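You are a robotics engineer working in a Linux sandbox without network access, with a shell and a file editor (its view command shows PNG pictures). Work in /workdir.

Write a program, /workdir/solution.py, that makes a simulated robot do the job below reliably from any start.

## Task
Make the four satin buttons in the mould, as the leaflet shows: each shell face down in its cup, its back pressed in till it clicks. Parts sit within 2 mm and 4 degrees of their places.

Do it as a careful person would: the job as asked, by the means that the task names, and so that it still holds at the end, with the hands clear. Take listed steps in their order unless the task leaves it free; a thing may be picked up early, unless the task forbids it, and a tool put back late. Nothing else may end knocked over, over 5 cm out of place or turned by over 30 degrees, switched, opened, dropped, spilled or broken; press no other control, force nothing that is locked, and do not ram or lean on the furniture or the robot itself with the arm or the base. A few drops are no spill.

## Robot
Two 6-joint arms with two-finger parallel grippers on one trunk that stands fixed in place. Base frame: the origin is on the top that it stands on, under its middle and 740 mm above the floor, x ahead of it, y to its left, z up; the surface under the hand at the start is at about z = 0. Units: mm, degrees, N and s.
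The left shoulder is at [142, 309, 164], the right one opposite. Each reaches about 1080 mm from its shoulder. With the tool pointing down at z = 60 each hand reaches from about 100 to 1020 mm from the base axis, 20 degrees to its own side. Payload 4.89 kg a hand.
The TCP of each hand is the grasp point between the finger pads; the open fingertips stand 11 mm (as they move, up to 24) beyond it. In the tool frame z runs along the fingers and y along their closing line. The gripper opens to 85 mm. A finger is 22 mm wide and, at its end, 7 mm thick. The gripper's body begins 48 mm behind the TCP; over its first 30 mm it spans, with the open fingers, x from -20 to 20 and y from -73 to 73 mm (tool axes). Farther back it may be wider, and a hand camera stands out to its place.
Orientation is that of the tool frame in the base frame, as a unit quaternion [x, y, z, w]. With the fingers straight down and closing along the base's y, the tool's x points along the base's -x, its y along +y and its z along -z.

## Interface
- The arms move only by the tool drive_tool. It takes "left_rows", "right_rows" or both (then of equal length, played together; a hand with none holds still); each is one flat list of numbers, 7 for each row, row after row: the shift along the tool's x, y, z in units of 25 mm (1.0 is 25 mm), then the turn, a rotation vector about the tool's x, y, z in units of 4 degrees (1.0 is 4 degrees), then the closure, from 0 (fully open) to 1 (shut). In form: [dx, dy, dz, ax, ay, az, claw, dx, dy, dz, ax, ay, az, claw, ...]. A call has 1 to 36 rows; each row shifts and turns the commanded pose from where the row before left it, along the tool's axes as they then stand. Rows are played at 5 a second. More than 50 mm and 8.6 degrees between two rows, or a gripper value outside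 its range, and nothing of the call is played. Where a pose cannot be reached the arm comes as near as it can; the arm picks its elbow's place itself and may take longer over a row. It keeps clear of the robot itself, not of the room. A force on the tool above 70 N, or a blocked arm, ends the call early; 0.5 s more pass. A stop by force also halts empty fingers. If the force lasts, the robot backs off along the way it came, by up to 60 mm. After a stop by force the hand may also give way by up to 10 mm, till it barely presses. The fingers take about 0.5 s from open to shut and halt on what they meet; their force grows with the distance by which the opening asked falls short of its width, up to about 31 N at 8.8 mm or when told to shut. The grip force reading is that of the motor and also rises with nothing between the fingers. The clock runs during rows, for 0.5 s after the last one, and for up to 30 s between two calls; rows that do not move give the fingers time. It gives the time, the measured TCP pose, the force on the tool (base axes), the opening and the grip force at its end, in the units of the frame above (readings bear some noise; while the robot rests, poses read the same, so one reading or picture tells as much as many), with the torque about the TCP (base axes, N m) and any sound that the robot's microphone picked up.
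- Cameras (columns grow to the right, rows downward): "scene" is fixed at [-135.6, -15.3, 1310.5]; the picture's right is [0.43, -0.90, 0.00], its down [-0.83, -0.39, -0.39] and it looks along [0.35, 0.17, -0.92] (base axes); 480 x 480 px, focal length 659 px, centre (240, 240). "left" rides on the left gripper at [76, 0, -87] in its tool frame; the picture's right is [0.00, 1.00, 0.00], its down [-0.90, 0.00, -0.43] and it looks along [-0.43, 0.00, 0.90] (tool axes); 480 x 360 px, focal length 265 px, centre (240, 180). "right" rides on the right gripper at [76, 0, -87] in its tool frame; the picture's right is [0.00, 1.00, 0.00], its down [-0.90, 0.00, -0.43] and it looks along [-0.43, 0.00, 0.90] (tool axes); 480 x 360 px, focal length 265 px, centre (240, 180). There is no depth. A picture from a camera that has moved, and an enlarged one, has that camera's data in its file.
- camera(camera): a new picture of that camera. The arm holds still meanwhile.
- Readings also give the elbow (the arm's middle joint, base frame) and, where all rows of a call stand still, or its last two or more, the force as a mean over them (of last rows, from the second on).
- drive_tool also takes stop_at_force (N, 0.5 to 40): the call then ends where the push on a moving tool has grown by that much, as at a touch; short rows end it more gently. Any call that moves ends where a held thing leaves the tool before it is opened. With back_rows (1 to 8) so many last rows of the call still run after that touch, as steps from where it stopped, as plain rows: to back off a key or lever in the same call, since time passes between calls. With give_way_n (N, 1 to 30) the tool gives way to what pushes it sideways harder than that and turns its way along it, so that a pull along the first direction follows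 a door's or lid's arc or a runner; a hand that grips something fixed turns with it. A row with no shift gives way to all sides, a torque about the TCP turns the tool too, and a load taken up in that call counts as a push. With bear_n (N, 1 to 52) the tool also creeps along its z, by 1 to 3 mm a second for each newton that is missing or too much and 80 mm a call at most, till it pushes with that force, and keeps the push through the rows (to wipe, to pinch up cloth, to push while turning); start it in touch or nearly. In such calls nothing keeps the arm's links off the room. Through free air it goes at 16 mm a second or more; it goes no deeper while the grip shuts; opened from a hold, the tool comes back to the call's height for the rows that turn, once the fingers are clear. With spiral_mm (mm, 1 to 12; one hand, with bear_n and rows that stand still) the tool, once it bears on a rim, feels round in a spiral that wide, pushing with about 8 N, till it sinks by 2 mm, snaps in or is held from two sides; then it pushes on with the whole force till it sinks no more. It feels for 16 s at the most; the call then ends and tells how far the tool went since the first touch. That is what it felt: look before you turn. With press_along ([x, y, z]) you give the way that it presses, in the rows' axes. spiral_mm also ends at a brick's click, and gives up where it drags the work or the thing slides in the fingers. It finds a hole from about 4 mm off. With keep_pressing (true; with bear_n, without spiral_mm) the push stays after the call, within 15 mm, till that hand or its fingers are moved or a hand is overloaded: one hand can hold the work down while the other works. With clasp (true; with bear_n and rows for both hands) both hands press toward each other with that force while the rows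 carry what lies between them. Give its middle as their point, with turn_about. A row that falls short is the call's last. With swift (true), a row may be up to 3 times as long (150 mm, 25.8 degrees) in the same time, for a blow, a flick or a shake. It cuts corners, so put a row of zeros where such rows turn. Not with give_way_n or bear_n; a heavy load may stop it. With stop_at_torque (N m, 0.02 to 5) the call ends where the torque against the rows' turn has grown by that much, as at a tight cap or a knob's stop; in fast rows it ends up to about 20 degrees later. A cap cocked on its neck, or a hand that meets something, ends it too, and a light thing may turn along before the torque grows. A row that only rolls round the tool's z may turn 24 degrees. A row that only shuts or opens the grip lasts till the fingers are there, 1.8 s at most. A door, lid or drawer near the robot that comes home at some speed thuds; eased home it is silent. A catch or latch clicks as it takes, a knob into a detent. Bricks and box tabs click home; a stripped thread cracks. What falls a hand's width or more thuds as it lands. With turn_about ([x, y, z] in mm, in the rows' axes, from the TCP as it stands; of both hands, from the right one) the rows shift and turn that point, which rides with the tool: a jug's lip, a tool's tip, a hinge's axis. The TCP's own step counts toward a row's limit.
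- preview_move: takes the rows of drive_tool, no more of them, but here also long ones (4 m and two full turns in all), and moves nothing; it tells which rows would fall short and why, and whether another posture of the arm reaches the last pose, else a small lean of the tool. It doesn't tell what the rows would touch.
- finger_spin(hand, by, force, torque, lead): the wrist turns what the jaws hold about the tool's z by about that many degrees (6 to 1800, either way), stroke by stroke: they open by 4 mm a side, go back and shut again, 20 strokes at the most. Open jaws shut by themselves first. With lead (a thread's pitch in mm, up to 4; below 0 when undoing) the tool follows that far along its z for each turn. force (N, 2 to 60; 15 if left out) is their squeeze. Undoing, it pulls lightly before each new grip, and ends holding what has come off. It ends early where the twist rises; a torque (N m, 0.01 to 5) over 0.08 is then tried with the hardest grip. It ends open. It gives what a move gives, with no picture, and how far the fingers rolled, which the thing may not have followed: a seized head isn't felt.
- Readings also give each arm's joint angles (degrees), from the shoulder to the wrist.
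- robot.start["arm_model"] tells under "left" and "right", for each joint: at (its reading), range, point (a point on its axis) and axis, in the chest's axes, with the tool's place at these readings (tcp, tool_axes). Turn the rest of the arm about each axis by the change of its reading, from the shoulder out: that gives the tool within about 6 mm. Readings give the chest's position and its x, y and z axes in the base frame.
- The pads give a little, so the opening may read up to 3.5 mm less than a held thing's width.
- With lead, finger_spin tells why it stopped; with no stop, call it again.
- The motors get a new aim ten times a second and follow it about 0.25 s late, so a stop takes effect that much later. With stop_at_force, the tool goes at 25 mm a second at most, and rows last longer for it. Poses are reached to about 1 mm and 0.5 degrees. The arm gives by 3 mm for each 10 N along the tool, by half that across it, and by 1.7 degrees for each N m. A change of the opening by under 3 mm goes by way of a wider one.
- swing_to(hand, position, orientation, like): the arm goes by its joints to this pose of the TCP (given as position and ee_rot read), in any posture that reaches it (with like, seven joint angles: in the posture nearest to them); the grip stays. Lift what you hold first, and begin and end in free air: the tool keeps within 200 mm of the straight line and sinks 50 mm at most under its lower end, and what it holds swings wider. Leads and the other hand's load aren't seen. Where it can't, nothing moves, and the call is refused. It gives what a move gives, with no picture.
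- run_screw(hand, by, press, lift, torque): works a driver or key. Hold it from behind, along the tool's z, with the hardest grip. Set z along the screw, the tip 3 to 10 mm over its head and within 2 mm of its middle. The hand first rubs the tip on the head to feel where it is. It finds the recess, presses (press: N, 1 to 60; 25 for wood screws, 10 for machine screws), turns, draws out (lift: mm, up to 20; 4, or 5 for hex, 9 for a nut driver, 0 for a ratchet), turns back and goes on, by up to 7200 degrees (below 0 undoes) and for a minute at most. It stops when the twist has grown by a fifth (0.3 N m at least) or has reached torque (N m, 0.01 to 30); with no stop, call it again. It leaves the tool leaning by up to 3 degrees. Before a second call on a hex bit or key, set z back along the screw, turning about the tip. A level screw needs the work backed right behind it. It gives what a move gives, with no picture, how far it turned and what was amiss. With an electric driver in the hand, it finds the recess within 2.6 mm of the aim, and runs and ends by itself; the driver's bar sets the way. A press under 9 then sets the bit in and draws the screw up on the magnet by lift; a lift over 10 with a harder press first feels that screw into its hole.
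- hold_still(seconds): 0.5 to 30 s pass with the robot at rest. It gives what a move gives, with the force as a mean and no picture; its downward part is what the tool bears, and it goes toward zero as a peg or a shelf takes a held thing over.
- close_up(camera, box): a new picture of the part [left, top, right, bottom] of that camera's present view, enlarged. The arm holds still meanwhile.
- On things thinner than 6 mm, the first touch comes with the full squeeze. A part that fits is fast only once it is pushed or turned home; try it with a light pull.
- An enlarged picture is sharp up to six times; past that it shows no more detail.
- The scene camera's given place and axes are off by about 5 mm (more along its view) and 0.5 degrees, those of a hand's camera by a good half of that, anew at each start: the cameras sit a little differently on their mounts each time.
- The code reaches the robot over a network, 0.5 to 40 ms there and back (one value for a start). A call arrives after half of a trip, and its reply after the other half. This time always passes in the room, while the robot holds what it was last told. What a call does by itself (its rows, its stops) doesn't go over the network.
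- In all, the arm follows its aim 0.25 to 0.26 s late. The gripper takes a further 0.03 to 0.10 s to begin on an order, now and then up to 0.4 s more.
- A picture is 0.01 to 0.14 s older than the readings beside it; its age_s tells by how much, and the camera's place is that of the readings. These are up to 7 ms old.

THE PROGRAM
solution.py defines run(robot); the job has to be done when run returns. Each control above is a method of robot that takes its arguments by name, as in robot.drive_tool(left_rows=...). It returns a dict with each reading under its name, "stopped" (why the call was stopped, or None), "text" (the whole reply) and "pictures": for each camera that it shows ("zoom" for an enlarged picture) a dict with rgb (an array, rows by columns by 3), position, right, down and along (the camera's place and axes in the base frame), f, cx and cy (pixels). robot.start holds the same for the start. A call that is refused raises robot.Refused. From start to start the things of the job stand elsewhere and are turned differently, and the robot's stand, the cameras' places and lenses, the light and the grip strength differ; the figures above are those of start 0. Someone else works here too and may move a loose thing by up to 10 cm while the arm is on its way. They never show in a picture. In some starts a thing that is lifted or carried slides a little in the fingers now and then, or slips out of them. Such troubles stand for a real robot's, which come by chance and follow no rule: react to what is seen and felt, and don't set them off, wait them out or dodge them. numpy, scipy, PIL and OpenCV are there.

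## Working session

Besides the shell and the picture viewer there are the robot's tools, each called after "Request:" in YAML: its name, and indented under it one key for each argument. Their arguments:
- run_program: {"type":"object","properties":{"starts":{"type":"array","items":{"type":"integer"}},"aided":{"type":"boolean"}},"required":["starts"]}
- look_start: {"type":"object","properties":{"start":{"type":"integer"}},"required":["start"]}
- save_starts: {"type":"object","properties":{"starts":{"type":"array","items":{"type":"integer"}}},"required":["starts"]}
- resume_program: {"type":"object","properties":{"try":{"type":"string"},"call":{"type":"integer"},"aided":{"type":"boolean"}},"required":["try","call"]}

Start 0 reads:
time_s: 0.0
left_position: [418.4, 517.5, 281.4]
left_ee_rot: [0.0, 1.0, 0.0, 0.0]
left_wrist_force: [-0.2, 0.5, -0.1]
left_moment: [0.02, 0.0, 0.03]
left_grip_width: 84.9
left_grasp_force: 0.1
left_joint angles: [-36.4, -19.7, 0.0, 115.7, 96.0, 90.0, -36.4]
left_elbow: [-50.2, 331.2, 562.7]
right_position: [473.3, 34.2, 309.0]
right_ee_rot: [-0.001, 1.0, 0.0, 0.0]
right_wrist_force: [0.1, -0.1, 0.7]
right_moment: [0.04, 0.02, 0.0]
right_grip_width: 85.0
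right_grasp_force: 0.1
right_joint angles: [35.1, 14.8, 0.0, 78.8, 93.5, 90.0, 35.1]
right_elbow: [145.3, -350.4, 576.3]
chest position: [0.1, -0.0, 163.9]
chest axes: [[1.0, 0.0, 0.0], [0.0, 1.0, 0.0], [0.0, 0.0, 1.0]]
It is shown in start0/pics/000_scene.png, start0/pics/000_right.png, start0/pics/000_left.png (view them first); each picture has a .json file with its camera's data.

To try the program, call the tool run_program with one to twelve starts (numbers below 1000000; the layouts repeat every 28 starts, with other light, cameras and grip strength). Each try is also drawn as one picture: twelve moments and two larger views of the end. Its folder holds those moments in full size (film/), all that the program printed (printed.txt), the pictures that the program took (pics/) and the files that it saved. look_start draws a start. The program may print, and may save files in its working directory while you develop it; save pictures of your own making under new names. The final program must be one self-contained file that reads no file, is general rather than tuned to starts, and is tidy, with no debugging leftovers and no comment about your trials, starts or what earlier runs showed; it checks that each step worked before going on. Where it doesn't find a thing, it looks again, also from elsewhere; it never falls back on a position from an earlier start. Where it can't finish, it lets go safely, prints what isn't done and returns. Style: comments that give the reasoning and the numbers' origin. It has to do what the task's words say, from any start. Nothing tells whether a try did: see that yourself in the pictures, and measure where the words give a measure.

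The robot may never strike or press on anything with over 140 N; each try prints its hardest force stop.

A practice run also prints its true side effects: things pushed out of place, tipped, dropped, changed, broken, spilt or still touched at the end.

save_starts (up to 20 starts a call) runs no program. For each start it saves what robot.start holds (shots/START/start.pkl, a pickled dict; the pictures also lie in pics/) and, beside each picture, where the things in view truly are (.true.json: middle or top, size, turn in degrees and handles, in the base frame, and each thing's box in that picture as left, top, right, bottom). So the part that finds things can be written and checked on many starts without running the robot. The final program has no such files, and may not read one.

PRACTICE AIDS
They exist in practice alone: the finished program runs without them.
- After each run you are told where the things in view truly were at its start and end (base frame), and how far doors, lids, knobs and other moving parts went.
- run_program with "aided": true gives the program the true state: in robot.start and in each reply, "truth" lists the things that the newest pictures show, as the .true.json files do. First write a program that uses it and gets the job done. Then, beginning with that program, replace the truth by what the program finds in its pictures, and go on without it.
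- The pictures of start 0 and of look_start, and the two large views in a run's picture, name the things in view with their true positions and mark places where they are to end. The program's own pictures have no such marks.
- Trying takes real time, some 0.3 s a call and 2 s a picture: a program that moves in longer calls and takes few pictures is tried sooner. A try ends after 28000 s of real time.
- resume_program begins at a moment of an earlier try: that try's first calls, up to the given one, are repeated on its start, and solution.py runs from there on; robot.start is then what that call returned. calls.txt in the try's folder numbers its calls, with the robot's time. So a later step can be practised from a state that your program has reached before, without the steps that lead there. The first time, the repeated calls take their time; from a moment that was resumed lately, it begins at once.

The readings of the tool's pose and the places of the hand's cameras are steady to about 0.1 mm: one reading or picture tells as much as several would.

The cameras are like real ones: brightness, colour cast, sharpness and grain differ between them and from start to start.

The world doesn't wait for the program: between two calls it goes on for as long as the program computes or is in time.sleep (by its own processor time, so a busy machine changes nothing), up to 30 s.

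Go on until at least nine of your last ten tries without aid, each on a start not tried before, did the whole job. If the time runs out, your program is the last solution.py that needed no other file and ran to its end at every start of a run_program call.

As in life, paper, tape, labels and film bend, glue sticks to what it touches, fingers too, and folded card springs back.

```bash
cd /workdir; ls -laR . | head -50; cat start0/pics/*.json
```

```text
.:
total 16
drwxr-xr-x  4 agent agent 4096 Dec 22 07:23 .
drwxr-xr-x 22 root  root  4096 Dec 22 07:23 ..
drwxr-xr-x  2 agent agent 4096 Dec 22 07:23 pics
drwxr-xr-x  3 agent agent 4096 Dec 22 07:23 start0

./pics:
total 8
drwxr-xr-x 2 agent agent 4096 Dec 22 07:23 .
drwxr-xr-x 4 agent agent 4096 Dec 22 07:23 ..

./start0:
total 12
drwxr-xr-x 3 agent agent 4096 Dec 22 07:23 .
drwxr-xr-x 4 agent agent 4096 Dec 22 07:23 ..
drwxr-xr-x 2 agent agent 4096 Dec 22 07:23 pics

./start0/pics:
total 776
drwxr-xr-x 2 agent agent   4096 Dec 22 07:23 .
drwxr-xr-x 3 agent agent   4096 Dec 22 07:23 ..
-rw-r--r-- 1 agent agent    194 Jan  1  1970 000_left.json
-rw-r--r-- 1 agent agent 226849 Jan  1  1970 000_left.png
-rw-r--r-- 1 agent agent    192 Jan  1  1970 000_right.json
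-rw-r--r-- 1 agent agent 214578 Jan  1  1970 000_right.png
-rw-r--r-- 1 agent agent    196 Jan  1  1970 000_scene.json
-rw-r--r-- 1 agent agent 327467 Jan  1  1970 000_scene.png
{"position": [342.0, 517.3, 366.5], "right": [-0.0005, 1.0, -0.0006], "down": [0.9027, 0.0007, 0.4302], "along": [0.4302, -0.0003, -0.9027], "f": 264.9, "cx": 240.0, "cy": 180.0, "age_s": 0.024}{"position": [397.1, 35.0, 394.9], "right": [-0.0011, 1.0, -0.0003], "down": [0.9027, 0.0011, 0.4302], "along": [0.4302, 0.0001, -0.9027], "f": 264.9, "cx": 240.0, "cy": 180.0, "age_s": 0.026}{"position": [-135.6, -15.3, 1310.5], "right": [0.4283, -0.9036, 0.0], "down": [-0.8325, -0.3946, -0.3889], "along": [0.3514, 0.1666, -0.9213], "f": 659.4, "cx": 240.0, "cy": 240.0, "age_s": 0.12}
```

View /workdir/start0/pics/000_scene.png

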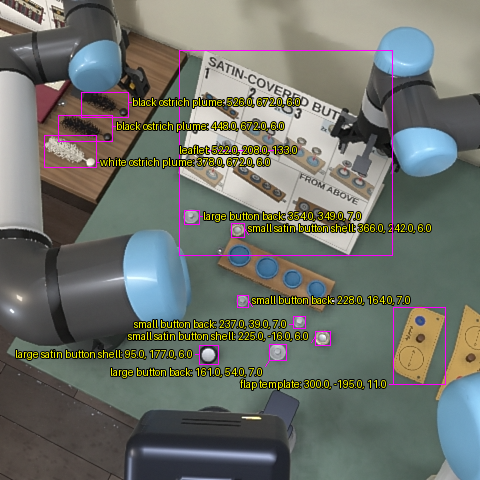

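View /workdir/start0/pics/000_right.png

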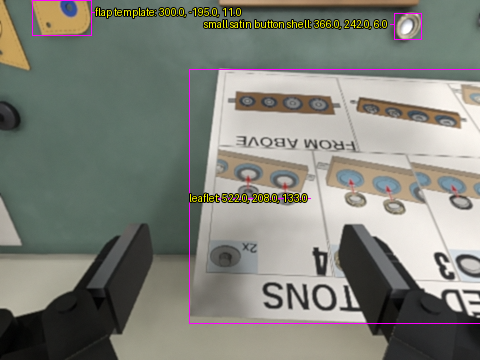

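View /workdir/start0/pics/000_left.png

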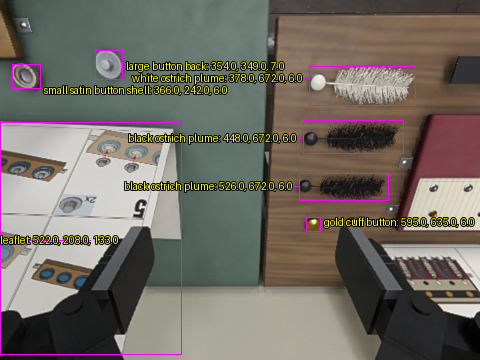

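Request:
save_starts:
  starts: [0,1,2,3,4,5,6,7,8,9,10,11,12,13,14,15,16,17,18,19]

```text
shots/0: start.pkl, pics/000_scene.true.json, pics/000_right.true.json, pics/000_left.true.json
shots/1: start.pkl, pics/000_scene.true.json, pics/000_right.true.json, pics/000_left.true.json
shots/2: start.pkl, pics/000_scene.true.json, pics/000_right.true.json, pics/000_left.true.json
shots/3: start.pkl, pics/000_scene.true.json, pics/000_right.true.json, pics/000_left.true.json
shots/4: start.pkl, pics/000_scene.true.json, pics/000_right.true.json, pics/000_left.true.json
shots/5: start.pkl, pics/000_scene.true.json, pics/000_right.true.json, pics/000_left.true.json
shots/6: start.pkl, pics/000_scene.true.json, pics/000_right.true.json, pics/000_left.true.json
shots/7: start.pkl, pics/000_scene.true.json, pics/000_right.true.json, pics/000_left.true.json
shots/8: start.pkl, pics/000_scene.true.json, pics/000_right.true.json, pics/000_left.true.json
shots/9: start.pkl, pics/000_scene.true.json, pics/000_right.true.json, pics/000_left.true.json
shots/10: start.pkl, pics/000_scene.true.json, pics/000_right.true.json, pics/000_left.true.json
shots/11: start.pkl, pics/000_scene.true.json, pics/000_right.true.json, pics/000_left.true.json
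shots/12: start.pkl, pics/000_scene.true.json, pics/000_right.true.json, pics/000_left.true.json
shots/13: start.pkl, pics/000_scene.true.json, pics/000_right.true.json, pics/000_left.true.json
shots/14: start.pkl, pics/000_scene.true.json, pics/000_right.true.json, pics/000_left.true.json
shots/15: start.pkl, pics/000_scene.true.json, pics/000_right.true.json, pics/000_left.true.json
shots/16: start.pkl, pics/000_scene.true.json, pics/000_right.true.json, pics/000_left.true.json
shots/17: start.pkl, pics/000_scene.true.json, pics/000_right.true.json, pics/000_left.true.json
shots/18: start.pkl, pics/000_scene.true.json, pics/000_right.true.json, pics/000_left.true.json
shots/19: start.pkl, pics/000_scene.true.json, pics/000_right.true.json, pics/000_left.true.json
```

Request:
look_start:
  start: 1

```text
time_s: 0.0
left_position: [390.0, 516.9, 336.4]
left_ee_rot: [0.0, 1.0, 0.0, 0.0]
left_wrist_force: [-0.2, -0.8, -0.1]
left_moment: [-0.01, 0.02, -0.01]
left_grip_width: 85.2
left_grasp_force: 0.1
left_joint angles: [-39.3, -24.2, 0.0, 110.3, 86.1, 90.0, -39.3]
left_elbow: [-71.2, 304.8, 552.4]
right_position: [473.9, 25.9, 306.1]
right_ee_rot: [0.0, 1.0, 0.0, 0.0]
right_wrist_force: [-0.4, 0.1, -0.3]
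right_moment: [-0.01, 0.03, 0.01]
right_grip_width: 85.3
right_grasp_force: 0.0
right_joint angles: [34.4, 14.0, 0.0, 80.2, 94.1, 90.0, 34.4]
right_elbow: [140.6, -353.4, 575.4]
chest position: [-0.0, -0.1, 163.9]
chest axes: [[1.0, 0.0, 0.0], [0.0, 1.0, 0.0], [0.0, 0.0, 1.0]]
pictures: runs/002_start1/pics/000_scene.png, runs/002_start1/pics/000_right.png, runs/002_start1/pics/000_left.png
```

```bash
cd /workdir; ls -R shots/0 runs; for f in shots/0/pics/*.true.json; do echo $f; cat $f; echo; done; python3 -c "
import pickle
d=pickle.load(open('shots/0/start.pkl','rb'))
for k,v in d.items():
    if k=='pictures':
        for c,p in v.items(): print(c,{a:(b if a!='rgb' else b.shape) for a,b in p.items()})
    else: print(k,repr(v))
"; nproc; free -g; python3 -V; pip list 2>/dev/null
```

```text
runs:
002_start1

runs/002_start1:
pics

runs/002_start1/pics:
000_left.json
000_left.png
000_right.json
000_right.png
000_scene.json
000_scene.png

shots/0:
pics
start.pkl

shots/0/pics:
000_left.json
000_left.png
000_left.true.json
000_right.json
000_right.png
000_right.true.json
000_scene.json
000_scene.png
000_scene.true.json
shots/0/pics/000_left.true.json
{"time_s": 0.0, "things": [{"name": "large satin button shell", "centre": [95.0, 177.0, 6.0], "size": [38.0, 38.0, 11.0], "yaw": -109.0, "tilt": 0, "foot_top_z": [0.0, 11.0]}, {"name": "small satin button shell", "centre": [225.0, -16.0, 6.0], "size": [29.0, 29.0, 11.0], "yaw": -20.0, "tilt": 0, "foot_top_z": [0.0, 11.0]}, {"name": "small satin button shell", "centre": [366.0, 242.0, 6.0], "size": [29.0, 29.0, 11.0], "yaw": -96.0, "tilt": 0, "foot_top_z": [0.0, 11.0], "box": [12, 64, 40, 88]}, {"name": "large button back", "centre": [161.0, 54.0, 7.0], "size": [33.0, 33.0, 14.0], "yaw": -24.0, "tilt": 0, "foot_top_z": [0.0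, 14.0]}, {"name": "large button back", "centre": [354.0, 349.0, 7.0], "size": [33.0, 33.0, 14.0], "yaw": -138.0, "tilt": 0, "foot_top_z": [0.0, 14.0], "box": [95, 50, 122, 79]}, {"name": "small button back", "centre": [228.0, 164.0, 7.0], "size": [24.0, 24.0, 14.0], "yaw": -77.0, "tilt": 0, "foot_top_z": [0.0, 14.0]}, {"name": "small button back", "centre": [237.0, 39.0, 7.0], "size": [24.0, 24.0, 14.0], "yaw": -41.0, "tilt": 0, "foot_top_z": [0.0, 14.0]}, {"name": "leaflet", "centre": [522.0, 208.0, 133.0], "size": [420.0, 193.0, 265.0], "yaw": -93.0, "tilt": 0, "foot_top_z": [0.0, 265.0], "box": [0, 122, 181, 354]}, {"name": "black ostrich plume", "centre": [448.0, 672.0, 6.0], "size": [30.0, 134.0, 12.0], "yaw": -178.0, "tilt": 0, "foot_top_z": [0.0, 12.0], "box": [303, 120, 403, 153]}, {"name": "white ostrich plume", "centre": [378.0, 672.0, 6.0], "size": [30.0, 134.0, 12.0], "yaw": 177.0, "tilt": 0, "foot_top_z": [0.0, 12.0], "box": [309, 66, 415, 105]}, {"name": "black ostrich plume", "centre": [526.0, 672.0, 6.0], "size": [30.0, 134.0, 12.0], "yaw": 179.0, "tilt": 0, "foot_top_z": [0.0, 12.0], "box": [299, 173, 388, 200]}, {"name": "gold cuff button", "centre": [595.0, 635.0, 6.0], "size": [22.0, 22.0, 12.0], "yaw": 90.0, "tilt": 0, "foot_top_z": [0.0, 12.0], "box": [306, 217, 320, 231]}, {"name": "flap template", "centre": [300.0, -195.0, 11.0], "size": [150.0, 68.0, 21.0], "yaw": -178.0, "tilt": 0, "foot_top_z": [0.0, 21.0]}]}
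shots/0/pics/000_right.true.json
{"time_s": 0.0, "things": [{"name": "large satin button shell", "centre": [95.0, 177.0, 6.0], "size": [38.0, 38.0, 11.0], "yaw": -109.0, "tilt": 0, "foot_top_z": [0.0, 11.0]}, {"name": "small satin button shell", "centre": [225.0, -16.0, 6.0], "size": [29.0, 29.0, 11.0], "yaw": -20.0, "tilt": 0, "foot_top_z": [0.0, 11.0]}, {"name": "small satin button shell", "centre": [366.0, 242.0, 6.0], "size": [29.0, 29.0, 11.0], "yaw": -96.0, "tilt": 0, "foot_top_z": [0.0, 11.0], "box": [394, 13, 421, 39]}, {"name": "large button back", "centre": [161.0, 54.0, 7.0], "size": [33.0, 33.0, 14.0], "yaw": -24.0, "tilt": 0, "foot_top_z": [0.0, 14.0]}, {"name": "large button back", "centre": [354.0, 349.0, 7.0], "size": [33.0, 33.0, 14.0], "yaw": -138.0, "tilt": 0, "foot_top_z": [0.0, 14.0]}, {"name": "small button back", "centre": [228.0, 164.0, 7.0], "size": [24.0, 24.0, 14.0], "yaw": -77.0, "tilt": 0, "foot_top_z": [0.0, 14.0]}, {"name": "small button back", "centre": [237.0, 39.0, 7.0], "size": [24.0, 24.0, 14.0], "yaw": -41.0, "tilt": 0, "foot_top_z": [0.0, 14.0]}, {"name": "leaflet", "centre": [522.0, 208.0, 133.0], "size": [420.0, 193.0, 265.0], "yaw": -93.0, "tilt": 0, "foot_top_z": [0.0, 265.0], "box": [189, 69, 480, 323]}, {"name": "black ostrich plume", "centre": [448.0, 672.0, 6.0], "size": [30.0, 134.0, 12.0], "yaw": -178.0, "tilt": 0, "foot_top_z": [0.0, 12.0]}, {"name": "white ostrich plume", "centre": [378.0, 672.0, 6.0], "size": [30.0, 134.0, 12.0], "yaw": 177.0, "tilt": 0, "foot_top_z": [0.0, 12.0]}, {"name": "black ostrich plume", "centre": [526.0, 672.0, 6.0], "size": [30.0, 134.0, 12.0], "yaw": 179.0, "tilt": 0, "foot_top_z": [0.0, 12.0]}, {"name": "gold cuff button", "centre": [595.0, 635.0, 6.0], "size": [22.0, 22.0, 12.0], "yaw": 90.0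, "tilt": 0, "foot_top_z": [0.0, 12.0]}, {"name": "flap template", "centre": [300.0, -195.0, 11.0], "size": [150.0, 68.0, 21.0], "yaw": -178.0, "tilt": 0, "foot_top_z": [0.0, 21.0], "box": [32, 0, 91, 35]}]}
shots/0/pics/000_scene.true.json
{"time_s": 0.0, "things": [{"name": "large satin button shell", "centre": [95.0, 177.0, 6.0], "size": [38.0, 38.0, 11.0], "yaw": -109.0, "tilt": 0, "foot_top_z": [0.0, 11.0], "box": [199, 345, 218, 364]}, {"name": "small satin button shell", "centre": [225.0, -16.0, 6.0], "size": [29.0, 29.0, 11.0], "yaw": -20.0, "tilt": 0, "foot_top_z": [0.0, 11.0], "box": [315, 331, 330, 345]}, {"name": "small satin button shell", "centre": [366.0, 242.0, 6.0], "size": [29.0, 29.0, 11.0], "yaw": -96.0, "tilt": 0, "foot_top_z": [0.0, 11.0], "box": [231, 223, 244, 237]}, {"name": "large button back", "centre": [161.0, 54.0, 7.0], "size": [33.0, 33.0, 14.0], "yaw": -24.0, "tilt": 0, "foot_top_z": [0.0, 14.0], "box": [269, 344, 286, 360]}, {"name": "large button back", "centre": [354.0, 349.0, 7.0], "size": [33.0, 33.0, 14.0], "yaw": -138.0, "tilt": 0, "foot_top_z": [0.0, 14.0], "box": [184, 210, 199, 224]}, {"name": "small button back", "centre": [228.0, 164.0, 7.0], "size": [24.0, 24.0, 14.0], "yaw": -77.0, "tilt": 0, "foot_top_z": [0.0, 14.0], "box": [237, 295, 248, 307]}, {"name": "small button back", "centre": [237.0, 39.0, 7.0], "size": [24.0, 24.0, 14.0], "yaw": -41.0, "tilt": 0, "foot_top_z": [0.0, 14.0], "box": [293, 316, 305, 328]}, {"name": "leaflet", "centre": [522.0, 208.0, 133.0], "size": [420.0, 193.0, 265.0], "yaw": -93.0, "tilt": 0, "foot_top_z": [0.0, 265.0], "box": [179, 50, 392, 255]}, {"name": "black ostrich plume", "centre": [448.0, 672.0, 6.0], "size": [30.0, 134.0, 12.0], "yaw": -178.0, "tilt": 0, "foot_top_z": [0.0, 12.0], "box":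 [58, 115, 112, 141]}, {"name": "white ostrich plume", "centre": [378.0, 672.0, 6.0], "size": [30.0, 134.0, 12.0], "yaw": 177.0, "tilt": 0, "foot_top_z": [0.0, 12.0], "box": [44, 135, 96, 167]}, {"name": "black ostrich plume", "centre": [526.0, 672.0, 6.0], "size": [30.0, 134.0, 12.0], "yaw": 179.0, "tilt": 0, "foot_top_z": [0.0, 12.0], "box": [81, 92, 128, 117]}, {"name": "gold cuff button", "centre": [595.0, 635.0, 6.0], "size": [22.0, 22.0, 12.0], "yaw": 90.0, "tilt": 0, "foot_top_z": [0.0, 12.0]}, {"name": "flap template", "centre": [300.0, -195.0, 11.0], "size": [150.0, 68.0, 21.0], "yaw": -178.0, "tilt": 0, "foot_top_z": [0.0, 21.0], "box": [393, 307, 445, 384]}]}
stopped None
text 'time_s: 0.0\nleft_position: [418.4, 517.5, 281.4]\nleft_ee_rot: [0.0, 1.0, 0.0, 0.0]\nleft_wrist_force: [-0.2, 0.5, -0.1]\nleft_moment: [0.02, 0.0, 0.03]\nleft_grip_width: 84.9\nleft_grasp_force: 0.1\nleft_joint angles: [-36.4, -19.7, 0.0, 115.7, 96.0, 90.0, -36.4]\nleft_elbow: [-50.2, 331.2, 562.7]\nright_position: [473.3, 34.2, 309.0]\nright_ee_rot: [-0.001, 1.0, 0.0, 0.0]\nright_wrist_force: [0.1, -0.1, 0.7]\nright_moment: [0.04, 0.02, 0.0]\nright_grip_width: 85.0\nright_grasp_force: 0.1\nright_joint angles: [35.1, 14.8, 0.0, 78.8, 93.5, 90.0, 35.1]\nright_elbow: [145.3, -350.4, 576.3]\nchest position: [0.1, -0.0, 163.9]\nchest axes: [[1.0, 0.0, 0.0], [0.0, 1.0, 0.0], [0.0, 0.0, 1.0]]'
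time_s 0.0
left_position [418.4, 517.5, 281.4]
left_ee_rot [0.0, 1.0, 0.0, 0.0]
left_wrist_force [-0.2, 0.5, -0.1]
left_moment [0.02, 0.0, 0.03]
left_grip_width 84.9
left_grasp_force 0.1
left_joint angles [-36.4, -19.7, 0.0, 115.7, 96.0, 90.0, -36.4]
left_elbow [-50.2, 331.2, 562.7]
right_position [473.3, 34.2, 309.0]
right_ee_rot [-0.001, 1.0, 0.0, 0.0]
right_wrist_force [0.1, -0.1, 0.7]
right_moment [0.04, 0.02, 0.0]
right_grip_width 85.0
right_grasp_force 0.1
right_joint angles [35.1, 14.8, 0.0, 78.8, 93.5, 90.0, 35.1]
right_elbow [145.3, -350.4, 576.3]
chest position [0.1, -0.0, 163.9]
chest axes [[1.0, 0.0, 0.0], [0.0, 1.0, 0.0], [0.0, 0.0, 1.0]]
scene {'position': array([-135.6,  -15.3, 1310.5]), 'right': array([ 0.4283, -0.9036,  0.    ]), 'down': array([-0.8325, -0.3946, -0.3889]), 'along': array([ 0.3514,  0.1666, -0.9213]), 'f': 659.4, 'cx': 240.0, 'cy': 240.0, 'age_s': 0.12, 'rgb': (480, 480, 3)}
right {'position': array([397.1,  35. , 394.9]), 'right': array([-1.1e-03,  1.0e+00, -3.0e-04]), 'down': array([0.9027, 0.0011, 0.4302]), 'along': array([ 4.302e-01,  1.000e-04, -9.027e-01]), 'f': 264.9, 'cx': 240.0, 'cy': 180.0, 'age_s': 0.026, 'rgb': (360, 480, 3)}
left {'position': array([342. , 517.3, 366.5]), 'right': array([-5.e-04,  1.e+00, -6.e-04]), 'down': array([9.027e-01, 7.000e-04, 4.302e-01]), 'along': array([ 4.302e-01, -3.000e-04, -9.027e-01]), 'f': 264.9, 'cx': 240.0, 'cy': 180.0, 'age_s': 0.024, 'rgb': (360, 480, 3)}
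arm_model {'left': {'at': [-36.38, -19.71, 0.0, 115.71, 95.99, 90.0, -36.37], 'range': [[-170.0, 170.0], [-95.0, 112.0], [0.0, 0.0], [2.0, 164.0], [-66.0, 273.0], [-170.0, 170.0], [-175.0, 175.0]], 'point': [[60.0, 420.0, 0.0], [141.8, 308.9, 0.0], [141.8, 308.9, 0.0], [-51.3, 329.4, 400.1], [262.6, 560.6, 359.2], [338.0, 458.3, 359.2], [418.5, 517.6, 259.2]], 'axis': [[0.0, 0.0, -1.0], [-0.5931, 0.8051, 0.0], [0.0, 0.0, 0.0], [-0.5931, 0.8051, 0.0], [0.5931, -0.8051, 0.0], [0.8051, 0.5931, -0.0001], [0.0, 0.0001, 1.0]], 'slides': [False, False, False, False, False, False, False], 'tcp': [418.5, 517.6, 117.1], 'tool_axes': [[-1.0, 0.0, 0.0], [0.0, 1.0, -0.0001], [0.0, -0.0001, -1.0]]}, 'right': {'at': [35.12, 14.75, 0.0, 78.76, 93.52, 90.02, 35.06], 'range': [[-170.0, 170.0], [-95.0, 112.0], [0.0, 0.0], [2.0, 164.0], [-66.0, 273.0], [-170.0, 170.0], [-175.0, 175.0]], 'point': [[60.0, -420.0, 0.0], [-19.4, -307.1, 0.0], [-19.4, -307.1, 0.0], [144.5, -352.0, 411.0], [464.5, -126.9, 387.0], [391.5, -23.0, 387.0], [473.3, 34.5, 287.0]], 'axis': [[0.0, 0.0, 1.0], [-0.5753, 0.818, 0.0], [0.0, 0.0, 0.0], [-0.5753, 0.818, 0.0], [0.5753, -0.818, 0.0], [-0.818, -0.5753, -0.0001], [0.0002, -0.0002, -1.0]], 'slides': [False, False, False, False, False, False, False], 'tcp': [473.3, 34.4, 145.0], 'tool_axes': [[-1.0, -0.001, -0.0002], [-0.001, 1.0, -0.0002], [0.0002, -0.0002, -1.0]]}}
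2
               total        used        free      shared  buff/cache   available
Mem:               3           0           3           0           0           3
Swap:              0           0           0
Python 3.13.15
```

View /workdir/runs/002_start1/pics/000_scene.png

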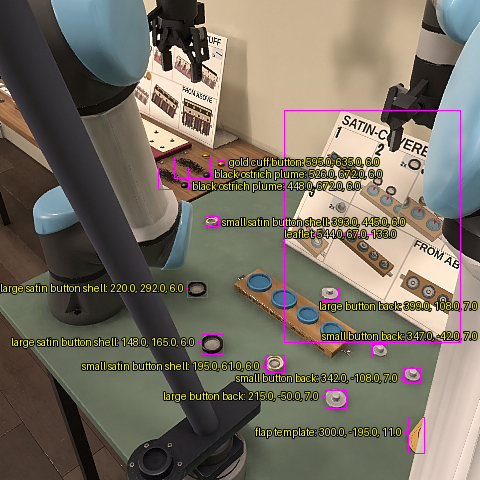

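Request:
save_starts:
  starts: [20,21,22,23,24,25,26,27,28,29,30,31,32,33,34,35,36,37,38,39]

```text
shots/20: start.pkl, pics/000_scene.true.json, pics/000_right.true.json, pics/000_left.true.json
shots/21: start.pkl, pics/000_scene.true.json, pics/000_right.true.json, pics/000_left.true.json
shots/22: start.pkl, pics/000_scene.true.json, pics/000_right.true.json, pics/000_left.true.json
shots/23: start.pkl, pics/000_scene.true.json, pics/000_right.true.json, pics/000_left.true.json
shots/24: start.pkl, pics/000_scene.true.json, pics/000_right.true.json, pics/000_left.true.json
shots/25: start.pkl, pics/000_scene.true.json, pics/000_right.true.json, pics/000_left.true.json
shots/26: start.pkl, pics/000_scene.true.json, pics/000_right.true.json, pics/000_left.true.json
shots/27: start.pkl, pics/000_scene.true.json, pics/000_right.true.json, pics/000_left.true.json
shots/28: start.pkl, pics/000_scene.true.json, pics/000_right.true.json, pics/000_left.true.json
shots/29: start.pkl, pics/000_scene.true.json, pics/000_right.true.json, pics/000_left.true.json
shots/30: start.pkl, pics/000_scene.true.json, pics/000_right.true.json, pics/000_left.true.json
shots/31: start.pkl, pics/000_scene.true.json, pics/000_right.true.json, pics/000_left.true.json
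shots/32: start.pkl, pics/000_scene.true.json, pics/000_right.true.json, pics/000_left.true.json
shots/33: start.pkl, pics/000_scene.true.json, pics/000_right.true.json, pics/000_left.true.json
shots/34: start.pkl, pics/000_scene.true.json, pics/000_right.true.json, pics/000_left.true.json
shots/35: start.pkl, pics/000_scene.true.json, pics/000_right.true.json, pics/000_left.true.json
shots/36: start.pkl, pics/000_scene.true.json, pics/000_right.true.json, pics/000_left.true.json
shots/37: start.pkl, pics/000_scene.true.json, pics/000_right.true.json, pics/000_left.true.json
shots/38: start.pkl, pics/000_scene.true.json, pics/000_right.true.json, pics/000_left.true.json
shots/39: start.pkl, pics/000_scene.true.json, pics/000_right.true.json, pics/000_left.true.json
```

```bash
cd /workdir; mkdir -p dev view; cat > dev/ov.py <<'E'
import pickle, json, numpy as np
from PIL import Image, ImageDraw
for g in range(0,28,6):
    im=Image.new('RGB',(1440,960))
    for i,s in enumerate(range(g,g+6)):
        try: d=pickle.load(open(f'shots/{s}/start.pkl','rb'))
        except: continue
        p=Image.fromarray(d['pictures']['scene']['rgb']); ImageDraw.Draw(p).text((3,3),str(s),fill='yellow')
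        im.paste(p,((i%3)*480,(i//3)*480))
    im.save(f'view/ov{g}.png')
for s in range(40):
    d=pickle.load(open(f'shots/{s}/start.pkl','rb'))
    T={}
    t=json.load(open(f'shots/{s}/pics/000_scene.true.json'))['things']
    print(s,'cam',d['pictures']['scene']['position'],d['pictures']['scene']['f'],'L',d['left_position'],'R',d['right_position'],d['chest position'], d['pictures']['left']['f'])
    print('    ',' | '.join(f"{x['name'].replace('satin button ','').replace('button ','')} {x['centre'][0]:.0f},{x['centre'][1]:.0f},{x['centre'][2]:.0f} t{x['tilt']}"+(f" yaw{x['yaw']}" if 'leaf' in x['name'] else '') for x in t if 'plume' not in x['name'] and 'cuff' not in x['name']))
E
python3 dev/ov.py
```

```text
0 cam [-135.6  -15.3 1310.5] 659.4 L [418.4, 517.5, 281.4] R [473.3, 34.2, 309.0] [0.1, -0.0, 163.9] 264.9
     large shell 95,177,6 t0 | small shell 225,-16,6 t0 | small shell 366,242,6 t0 | large back 161,54,7 t0 | large back 354,349,7 t0 | small back 228,164,7 t0 | small back 237,39,7 t0 | leaflet 522,208,133 t0 yaw-93.0 | flap template 300,-195,11 t0
1 cam [-235.9 -305.6  679.8] 516.8 L [390.0, 516.9, 336.4] R [473.9, 25.9, 306.1] [-0.0, -0.1, 163.9] 264.9
     large shell 220,292,6 t0 | large shell 148,165,6 t0 | small shell 393,445,6 t0 | small shell 195,61,6 t0 | large back 215,-50,7 t0 | large back 399,108,7 t0 | small back 347,-42,7 t0 | small back 342,-108,7 t0 | leaflet 544,67,133 t0 yaw-92.0 | flap template 300,-195,11 t0
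2 cam [-569.2 2666.3  772.1] 659.4 L [660.6, 298.7, 262.6] R [548.0, -120.2, 313.5] [0.1, 0.1, 164.1] 264.9
     leaflet 547,106,133 t0 yaw-93.0 | cloth weight 480,-365,15 t0 | flap template 300,-245,11 t0 | cloth weight 480,-440,15 t0
3 cam [  66.5 -121.6 1008.8] 513.2 L [554.7, 212.4, 316.4] R [515.7, -221.1, 319.9] [0.0, 0.1, 163.9] 264.9
     large shell 146,91,6 t0 | large shell 229,-108,6 t0 | small shell 247,196,6 t0 | small shell 102,-8,6 t0 | large back 436,-182,7 t0 | large back 376,39,7 t0 | small back 388,-103,7 t0 | small back 275,284,7 t0 | leaflet 562,135,133 t0 yaw-79.0 | cloth weight 480,-365,15 t0 | cloth weight 480,-440,15 t0 | flap template 300,-245,11 t0 | collar template 315,-350,11 t0 | cloth weight 480,-515,15 t0
4 cam [ -30.8  -55.3 1010.9] 448.7 L [464.4, 451.1, 242.7] R [560.2, -33.0, 323.3] [0.1, -0.1, 164.0] 264.9
     large shell 256,276,6 t0 | large shell 119,146,6 t0 | small shell 71,211,6 t0 | small shell 265,-138,6 t0 | large back 126,21,7 t0 | large back 389,294,7 t0 | small back 393,-106,7 t0 | small back 226,-59,7 t0 | leaflet 545,-21,133 t0 yaw-90.0
5 cam [-119.2    3.6 1349.5] 659.4 L [501.8, 502.4, 317.3] R [560.5, -25.4, 272.4] [-0.1, 0.2, 164.0] 264.9
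     large shell 386,76,6 t0 | large shell 141,-76,6 t0 | small shell 474,282,6 t0 | small shell 417,234,6 t0 | large back 223,116,7 t0 | large back 236,218,7 t0 | small back 208,-22,7 t0 | small back 340,285,7 t0 | leaflet 534,-29,133 t0 yaw-88.0 | flap template 300,-245,11 t0 | cloth weight 480,-365,15 t0
6 cam [ -64.7   55.3 1000. ] 517.5 L [408.3, 441.1, 242.4] R [560.8, -16.3, 327.1] [0.1, 0.0, 164.0] 264.9
     large shell 222,195,6 t0 | large shell 199,67,6 t0 | small shell 238,302,6 t0 | small shell 380,214,6 t0 | large back 242,-62,7 t0 | large back 348,268,7 t0 | small back 103,-31,7 t0 | small back 347,-103,7 t0 | leaflet 534,30,133 t0 yaw-84.0
7 cam [ -38.9 -233.4  927.5] 508.4 L [435.9, 655.0, 315.8] R [382.9, 66.5, 314.5] [-0.1, -0.0, 164.0] 264.9
     large shell 166,150,6 t0 | large shell 259,394,6 t0 | small shell 352,320,6 t0 | small shell 372,-52,6 t0 | large back 206,70,7 t0 | large back 215,217,7 t0 | small back 209,-5,7 t0 | small back 291,-90,7 t0 | leaflet 536,142,133 t0 yaw-91.0 | flap template 300,-195,11 t0 | leaflet 691,930,149 t0 yaw-90.0
8 cam [-475.4 -427.5  922.7] 646.7 L [148.7, 792.1, 319.8] R [474.8, 6.2, 331.5] [-0.0, -0.2, 164.0] 264.9
     large shell 204,459,6 t0 | large shell 378,280,6 t0 | small shell 279,426,6 t0 | small shell 309,-5,6 t0 | large back 233,221,7 t0 | large back 396,69,7 t0 | small back 391,148,7 t0 | small back 343,446,7 t0 | leaflet 552,87,133 t0 yaw-97.0 | flap template 300,-145,11 t0 | cloth weight 480,-265,15 t0 | collar template 315,-250,11 t0
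9 cam [  -1.6    1.7 1022.3] 445.4 L [451.7, 501.2, 298.1] R [474.4, -23.0, 344.3] [0.0, -0.0, 164.0] 264.9
     large shell 248,378,6 t0 | large shell 308,-111,6 t0 | small shell 198,125,6 t0 | small shell 370,197,6 t0 | large back 145,29,7 t0 | large back 213,0,7 t0 | small back 391,-8,7 t0 | small back 258,262,7 t0 | leaflet 534,195,133 t0 yaw-92.0 | flap template 300,-245,11 t0
10 cam [-292.3 -321.8  623.4] 464.8 L [461.1, 480.7, 301.5] R [472.5, 43.9, 256.8] [0.1, -0.0, 163.9] 264.9
     large shell 150,310,6 t0 | large shell 399,223,6 t0 | small shell 382,394,6 t0 | large back 180,94,7 t0 | large back 254,-22,7 t0 | small back 234,128,7 t0 | small back 263,326,7 t0 | leaflet 555,123,133 t0 yaw-91.0 | flap template 300,-195,11 t0
11 cam [-755.  2417.  1276.1] 659.4 L [575.3, 302.5, 328.6] R [534.9, -169.9, 297.8] [-0.0, -0.2, 164.0] 264.9
     large shell 405,81,6 t0 | small shell 404,-107,6 t0 | large back 323,319,7 t0 | leaflet 553,117,133 t0 yaw-94.0 | cloth weight 480,-365,15 t0 | flap template 300,-245,11 t0 | cloth weight 480,-440,15 t0 | collar template 315,-350,11 t0
12 cam [  15.5  105.4 1061. ] 521.7 L [461.1, 581.6, 302.8] R [386.0, 42.5, 343.2] [-0.1, -0.1, 164.0] 264.9
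     large shell 225,202,6 t0 | large shell 168,119,6 t0 | small shell 329,389,6 t0 | small shell 386,67,6 t0 | large back 277,-90,7 t0 | large back 75,207,7 t0 | small back 225,117,7 t0 | small back 316,-149,7 t0 | leaflet 535,88,133 t0 yaw-89.0 | leaflet 691,880,149 t0 yaw-90.0
13 cam [-474.7 -246.7  748. ] 468.2 L [386.3, 564.3, 299.3] R [385.4, 49.0, 323.5] [0.1, -0.1, 163.9] 264.9
     large shell 326,274,6 t0 | large shell 271,-132,6 t0 | small shell 96,285,6 t0 | small shell 471,-160,6 t0 | large back 232,29,7 t0 | large back 227,208,7 t0 | small back 377,130,7 t0 | small back 374,40,7 t0 | leaflet 554,170,133 t0 yaw-103.0 | flap template 300,-245,11 t0
14 cam [-416.2 -319.5  641. ] 637.6 L [420.7, 563.0, 284.9] R [467.8, 81.3, 344.3] [-0.1, -0.0, 163.9] 264.9
     large shell 83,144,6 t0 | small shell 331,375,6 t0 | small shell 140,-120,6 t0 | large back 155,-14,7 t0 | large back 113,227,7 t0 | small back 320,-12,7 t0 | small back 210,-49,7 t0 | leaflet 482,179,133 t0 yaw-90.0
15 cam [-288.2 -288.1  633.2] 600.4 L [520.3, 536.1, 326.0] R [474.8, -0.6, 283.6] [0.1, -0.0, 163.8] 264.9
     large shell 217,188,6 t0 | large shell 175,58,6 t0 | small shell 368,356,6 t0 | small shell 195,251,6 t0 | large back 367,-3,7 t0 | large back 137,166,7 t0 | small back 285,-38,7 t0 | small back 243,45,7 t0 | leaflet 512,173,133 t0 yaw-90.0 | flap template 300,-145,11 t0 | cloth weight 480,-265,15 t0 | collar template 315,-250,11 t0
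16 cam [-171.4 -299.2  917.7] 517.4 L [518.2, 565.6, 254.8] R [387.5, 26.1, 327.7] [-0.0, -0.1, 163.9] 264.9
     large shell 322,285,6 t0 | large shell 190,320,6 t0 | small shell 268,351,6 t0 | small shell 263,-111,6 t0 | large back 40,156,7 t0 | large back 95,-15,7 t0 | small back 174,71,7 t0 | small back 311,-44,7 t0 | leaflet 516,154,133 t0 yaw-93.0 | leaflet 641,930,149 t0 yaw-90.0 | flap template 250,-195,11 t0
17 cam [ -52.2 -575.5  635.3] 511.5 L [607.9, 367.0, 300.2] R [537.2, -162.4, 292.3] [0.1, 0.0, 164.1] 264.9
     large shell 387,124,6 t0 | large shell 372,-166,6 t0 | small shell 372,31,6 t0 | small shell 192,-65,6 t0 | large back 246,-77,7 t0 | small back 356,-75,7 t0 | leaflet 541,104,133 t0 yaw-86.0 | cloth weight 480,-365,15 t0 | flap template 300,-245,11 t0 | cloth weight 480,-440,15 t0 | collar template 315,-350,11 t0
18 cam [-179.3 -216.8  858.2] 460.6 L [398.7, 453.1, 279.0] R [473.1, 36.1, 244.6] [-0.0, 0.0, 163.9] 264.9
     large shell 129,69,6 t0 | small shell 115,237,6 t0 | small shell 149,-145,6 t0 | large back 405,158,7 t0 | large back 349,341,7 t0 | small back 144,-33,7 t0 | small back 221,280,7 t0 | leaflet 559,72,133 t0 yaw-92.0 | flap template 300,-195,11 t0
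19 cam [-442.1 -413.   966. ] 659.4 L [466.3, 448.9, 275.9] R [561.0, 9.4, 316.1] [-0.0, 0.2, 164.2] 264.9
     large shell 182,79,6 t0 | large shell 205,175,6 t0 | small shell 308,335,6 t0 | small shell 385,64,6 t0 | large back 253,-55,7 t0 | large back 379,147,7 t0 | small back 145,1,7 t0 | small back 266,11,7 t0 | leaflet 565,119,133 t0 yaw-103.0 | cloth weight 480,-265,15 t0 | flap template 300,-145,11 t0
20 cam [  23.5  152.1 1065.5] 448.2 L [615.0, 441.1, 305.6] R [555.5, -78.6, 323.5] [-0.0, -0.1, 164.0] 264.9
     large shell 403,230,6 t0 | large shell 231,54,6 t0 | small shell 198,175,6 t0 | small shell 131,137,6 t0 | large back 322,-91,7 t0 | large back 207,-46,7 t0 | small back 155,48,7 t0 | small back 411,133,7 t0 | leaflet 546,143,133 t0 yaw-91.0 | cloth weight 480,-365,15 t0 | flap template 300,-245,11 t0
21 cam [ -57.9 -252.9  868.9] 513.6 L [496.9, 542.9, 262.9] R [387.8, 22.4, 340.7] [0.1, 0.1, 164.0] 264.9
     large shell 325,361,6 t0 | large shell 226,82,6 t0 | small shell 228,261,6 t0 | small shell 372,165,6 t0 | large back 163,98,7 t0 | large back 180,183,7 t0 | small back 224,-1,7 t0 | small back 380,15,7 t0 | leaflet 547,80,133 t0 yaw-82.0 | flap template 300,-195,11 t0
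22 cam [-213.8 -292.8  762.8] 575.5 L [471.7, 473.8, 314.3] R [561.1, -12.0, 301.4] [-0.1, 0.1, 164.1] 264.9
     large shell 388,160,6 t0 | large shell 281,-130,6 t0 | small shell 302,228,6 t0 | small shell 277,367,6 t0 | large back 181,160,7 t0 | large back 360,283,7 t0 | small back 154,-35,7 t0 | small back 179,17,7 t0 | leaflet 548,86,133 t0 yaw-96.0
23 cam [-135.1 -278.6  822.4] 555.0 L [429.2, 476.9, 331.0] R [387.5, 26.0, 346.4] [0.1, 0.1, 164.0] 264.9
     large shell 287,333,6 t0 | large shell 216,146,6 t0 | small shell 280,241,6 t0 | small shell 113,187,6 t0 | large back 368,-71,7 t0 | large back 275,397,7 t0 | small back 170,17,7 t0 | small back 58,151,7 t0 | leaflet 528,76,133 t0 yaw-94.0 | flap template 300,-245,11 t0
24 cam [ -40.5 -791.7  774.5] 659.4 L [474.9, 603.4, 257.4] R [467.1, 83.1, 249.7] [0.1, 0.0, 164.1] 264.9
     large shell 336,373,6 t0 | large shell 207,145,6 t0 | small shell 307,475,6 t0 | large back 258,-52,7 t0 | large back 371,238,7 t0 | small back 198,46,7 t0 | small back 139,-36,7 t0 | leaflet 563,160,133 t0 yaw-83.0 | flap template 300,-145,11 t0 | cloth weight 480,-265,15 t0 | collar template 315,-250,11 t0
25 cam [  10.4 -572.4  628.5] 443.7 L [520.8, 324.4, 283.3] R [549.3, -113.7, 321.9] [0.0, -0.1, 164.0] 264.9
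     large shell 382,201,6 t0 | large shell 487,-108,6 t0 | small shell 392,-59,6 t0 | small shell 158,-130,6 t0 | large back 235,122,7 t0 | small back 202,60,7 t0 | small back 212,-8,7 t0 | leaflet 557,163,133 t0 yaw-84.0 | cloth weight 480,-365,15 t0 | flap template 300,-245,11 t0
26 cam [ -98.8  -19.1 1105.3] 559.1 L [578.4, 136.5, 262.4] R [670.1, -346.0, 270.2] [0.0, -0.1, 164.0] 264.9
     large shell 90,68,6 t0 | large shell 155,257,6 t0 | small shell 393,-91,6 t0 | small shell 179,-11,6 t0 | large back 217,-147,7 t0 | large back 172,105,7 t0 | small back 130,-15,7 t0 | small back 133,-113,7 t0 | leaflet 476,188,133 t0 yaw-86.0 | cloth weight 480,-365,15 t0 | leaflet 624,-635,133 t0 yaw-90.0 | collar template 315,-350,11 t0
27 cam [ -11.1   77.5 1041. ] 372.8 L [487.0, 396.0, 292.9] R [556.3, -72.9, 337.1] [-0.0, -0.1, 164.2] 264.9
     large shell 406,290,6 t0 | large shell 106,63,6 t0 | small shell 409,55,6 t0 | small shell 257,244,6 t0 | large back 108,-65,7 t0 | large back 141,129,7 t0 | small back 390,-55,7 t0 | small back 230,142,7 t0 | leaflet 553,52,133 t0 yaw-88.0 | cloth weight 480,-365,15 t0
28 cam [-151.9 -306.4  801.2] 501.8 L [509.4, 571.1, 276.6] R [386.6, 36.2, 348.8] [0.1, 0.0, 163.9] 264.9
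     large shell 95,177,6 t0 | large shell 163,323,6 t0 | small shell 225,-16,6 t0 | small shell 366,242,6 t0 | large back 161,54,7 t0 | large back 354,349,7 t0 | small back 228,164,7 t0 | small back 237,39,7 t0 | leaflet 522,208,133 t0 yaw-93.0 | flap template 300,-195,11 t0 | leaflet 691,930,149 t0 yaw-90.0
29 cam [-190.9 -167.2  850.2] 525.1 L [425.0, 631.0, 279.4] R [469.7, 67.2, 255.0] [0.2, -0.0, 164.2] 264.9
     large shell 220,292,6 t0 | large shell 148,165,6 t0 | small shell 393,445,6 t0 | small shell 195,61,6 t0 | large back 215,-50,7 t0 | large back 399,108,7 t0 | small back 347,-42,7 t0 | small back 342,-108,7 t0 | leaflet 544,67,133 t0 yaw-92.0 | flap template 300,-195,11 t0 | leaflet 691,930,149 t0 yaw-90.0
30 cam [ -60.6  -32.8 1034.1] 467.6 L [665.0, 311.9, 286.4] R [531.2, -180.0, 344.3] [-0.0, 0.1, 164.1] 264.9
     large shell 180,139,6 t0 | large shell 386,-130,6 t0 | small shell 371,70,6 t0 | small shell 407,358,6 t0 | large back 326,-140,7 t0 | large back 375,3,7 t0 | small back 100,-9,7 t0 | small back 302,245,7 t0 | leaflet 547,106,133 t0 yaw-93.0 | cloth weight 480,-365,15 t0 | flap template 300,-245,11 t0 | cloth weight 480,-440,15 t0 | collar template 315,-350,11 t0
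31 cam [ -42.8 -695.2  638.3] 442.4 L [640.2, 306.7, 303.0] R [526.5, -193.3, 266.1] [0.0, -0.0, 164.1] 264.9
     large shell 229,-108,6 t0 | small shell 247,196,6 t0 | large back 436,-182,7 t0 | large back 376,39,7 t0 | small back 388,-103,7 t0 | small back 275,284,7 t0 | leaflet 562,135,133 t0 yaw-79.0 | cloth weight 480,-365,15 t0 | flap template 300,-245,11 t0 | cloth weight 480,-440,15 t0 | collar template 315,-350,11 t0
32 cam [  21.4 -665.7  652.3] 448.6 L [554.1, 459.5, 333.5] R [474.9, -3.2, 339.9] [0.1, 0.1, 163.9] 264.9
     large shell 256,276,6 t0 | large shell 119,146,6 t0 | small shell 265,-138,6 t0 | large back 126,21,7 t0 | large back 389,294,7 t0 | small back 393,-106,7 t0 | small back 226,-59,7 t0 | leaflet 545,-21,133 t0 yaw-90.0
33 cam [-516.9 -621.2  795. ] 659.4 L [530.1, 505.8, 336.1] R [556.4, -72.0, 263.5] [-0.0, -0.2, 164.1] 264.9
     large shell 386,76,6 t0 | large shell 141,-76,6 t0 | small shell 474,282,6 t0 | small shell 417,234,6 t0 | large back 223,116,7 t0 | large back 236,218,7 t0 | small back 208,-22,7 t0 | small back 340,285,7 t0 | leaflet 534,-29,133 t0 yaw-88.0 | cloth weight 480,-365,15 t0 | flap template 300,-245,11 t0
34 cam [  15.1   28.  1067.6] 402.3 L [502.7, 541.1, 249.5] R [474.7, 6.1, 259.5] [-0.2, 0.1, 164.0] 264.9
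     large shell 222,195,6 t0 | large shell 199,67,6 t0 | small shell 238,302,6 t0 | small shell 380,214,6 t0 | large back 242,-62,7 t0 | large back 348,268,7 t0 | small back 103,-31,7 t0 | small back 347,-103,7 t0 | leaflet 534,30,133 t0 yaw-84.0 | flap template 300,-245,11 t0 | leaflet 691,880,149 t0 yaw-90.0 | cloth weight 480,-365,15 t0
35 cam [-292.9 -239.1  775.3] 659.4 L [426.7, 511.4, 343.5] R [386.8, 37.4, 313.6] [-0.1, -0.1, 163.9] 264.9
     large shell 166,150,6 t0 | small shell 352,320,6 t0 | small shell 372,-52,6 t0 | large back 206,70,7 t0 | large back 215,217,7 t0 | small back 209,-5,7 t0 | small back 291,-90,7 t0 | leaflet 536,142,133 t0 yaw-91.0 | flap template 300,-195,11 t0
36 cam [ -17.3 -296.1  804.8] 459.5 L [161.6, 802.2, 321.4] R [384.3, 57.2, 288.5] [-0.0, -0.1, 163.9] 264.9
     large shell 204,459,6 t0 | large shell 378,280,6 t0 | small shell 279,426,6 t0 | small shell 309,-5,6 t0 | large back 233,221,7 t0 | large back 396,69,7 t0 | small back 391,148,7 t0 | small back 343,446,7 t0 | leaflet 552,87,133 t0 yaw-97.0 | flap template 300,-145,11 t0 | collar template 315,-250,11 t0 | cloth weight 480,-265,15 t0
37 cam [-11.8 112.7 998.6] 480.4 L [399.6, 502.1, 271.3] R [473.9, 25.5, 320.2] [0.1, -0.0, 163.9] 264.9
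     large shell 248,378,6 t0 | large shell 308,-111,6 t0 | small shell 198,125,6 t0 | small shell 370,197,6 t0 | large back 145,29,7 t0 | large back 213,0,7 t0 | small back 391,-8,7 t0 | small back 258,262,7 t0 | leaflet 534,195,133 t0 yaw-92.0
38 cam [-387.1 -208.   659.7] 507.3 L [298.5, 772.4, 275.8] R [467.6, 82.2, 326.9] [-0.1, 0.1, 164.1] 264.9
     large shell 150,310,6 t0 | large shell 399,223,6 t0 | small shell 382,394,6 t0 | small shell 207,400,6 t0 | large back 180,94,7 t0 | large back 254,-22,7 t0 | small back 234,128,7 t0 | small back 263,326,7 t0 | leaflet 555,123,133 t0 yaw-91.0 | leaflet 691,930,149 t0 yaw-90.0
39 cam [  12.4  166.2 1100.7] 417.6 L [650.3, 415.9, 244.0] R [636.2, -151.2, 261.1] [-0.2, 0.0, 163.9] 264.9
     large shell 297,-106,6 t0 | large shell 405,81,6 t0 | small shell 93,167,6 t0 | small shell 404,-107,6 t0 | large back 200,58,7 t0 | small back 86,-51,7 t0 | small back 368,185,7 t0 | leaflet 553,117,133 t0 yaw-94.0 | cloth weight 480,-365,15 t0 | cloth weight 480,-440,15 t0 | flap template 300,-245,11 t0
```

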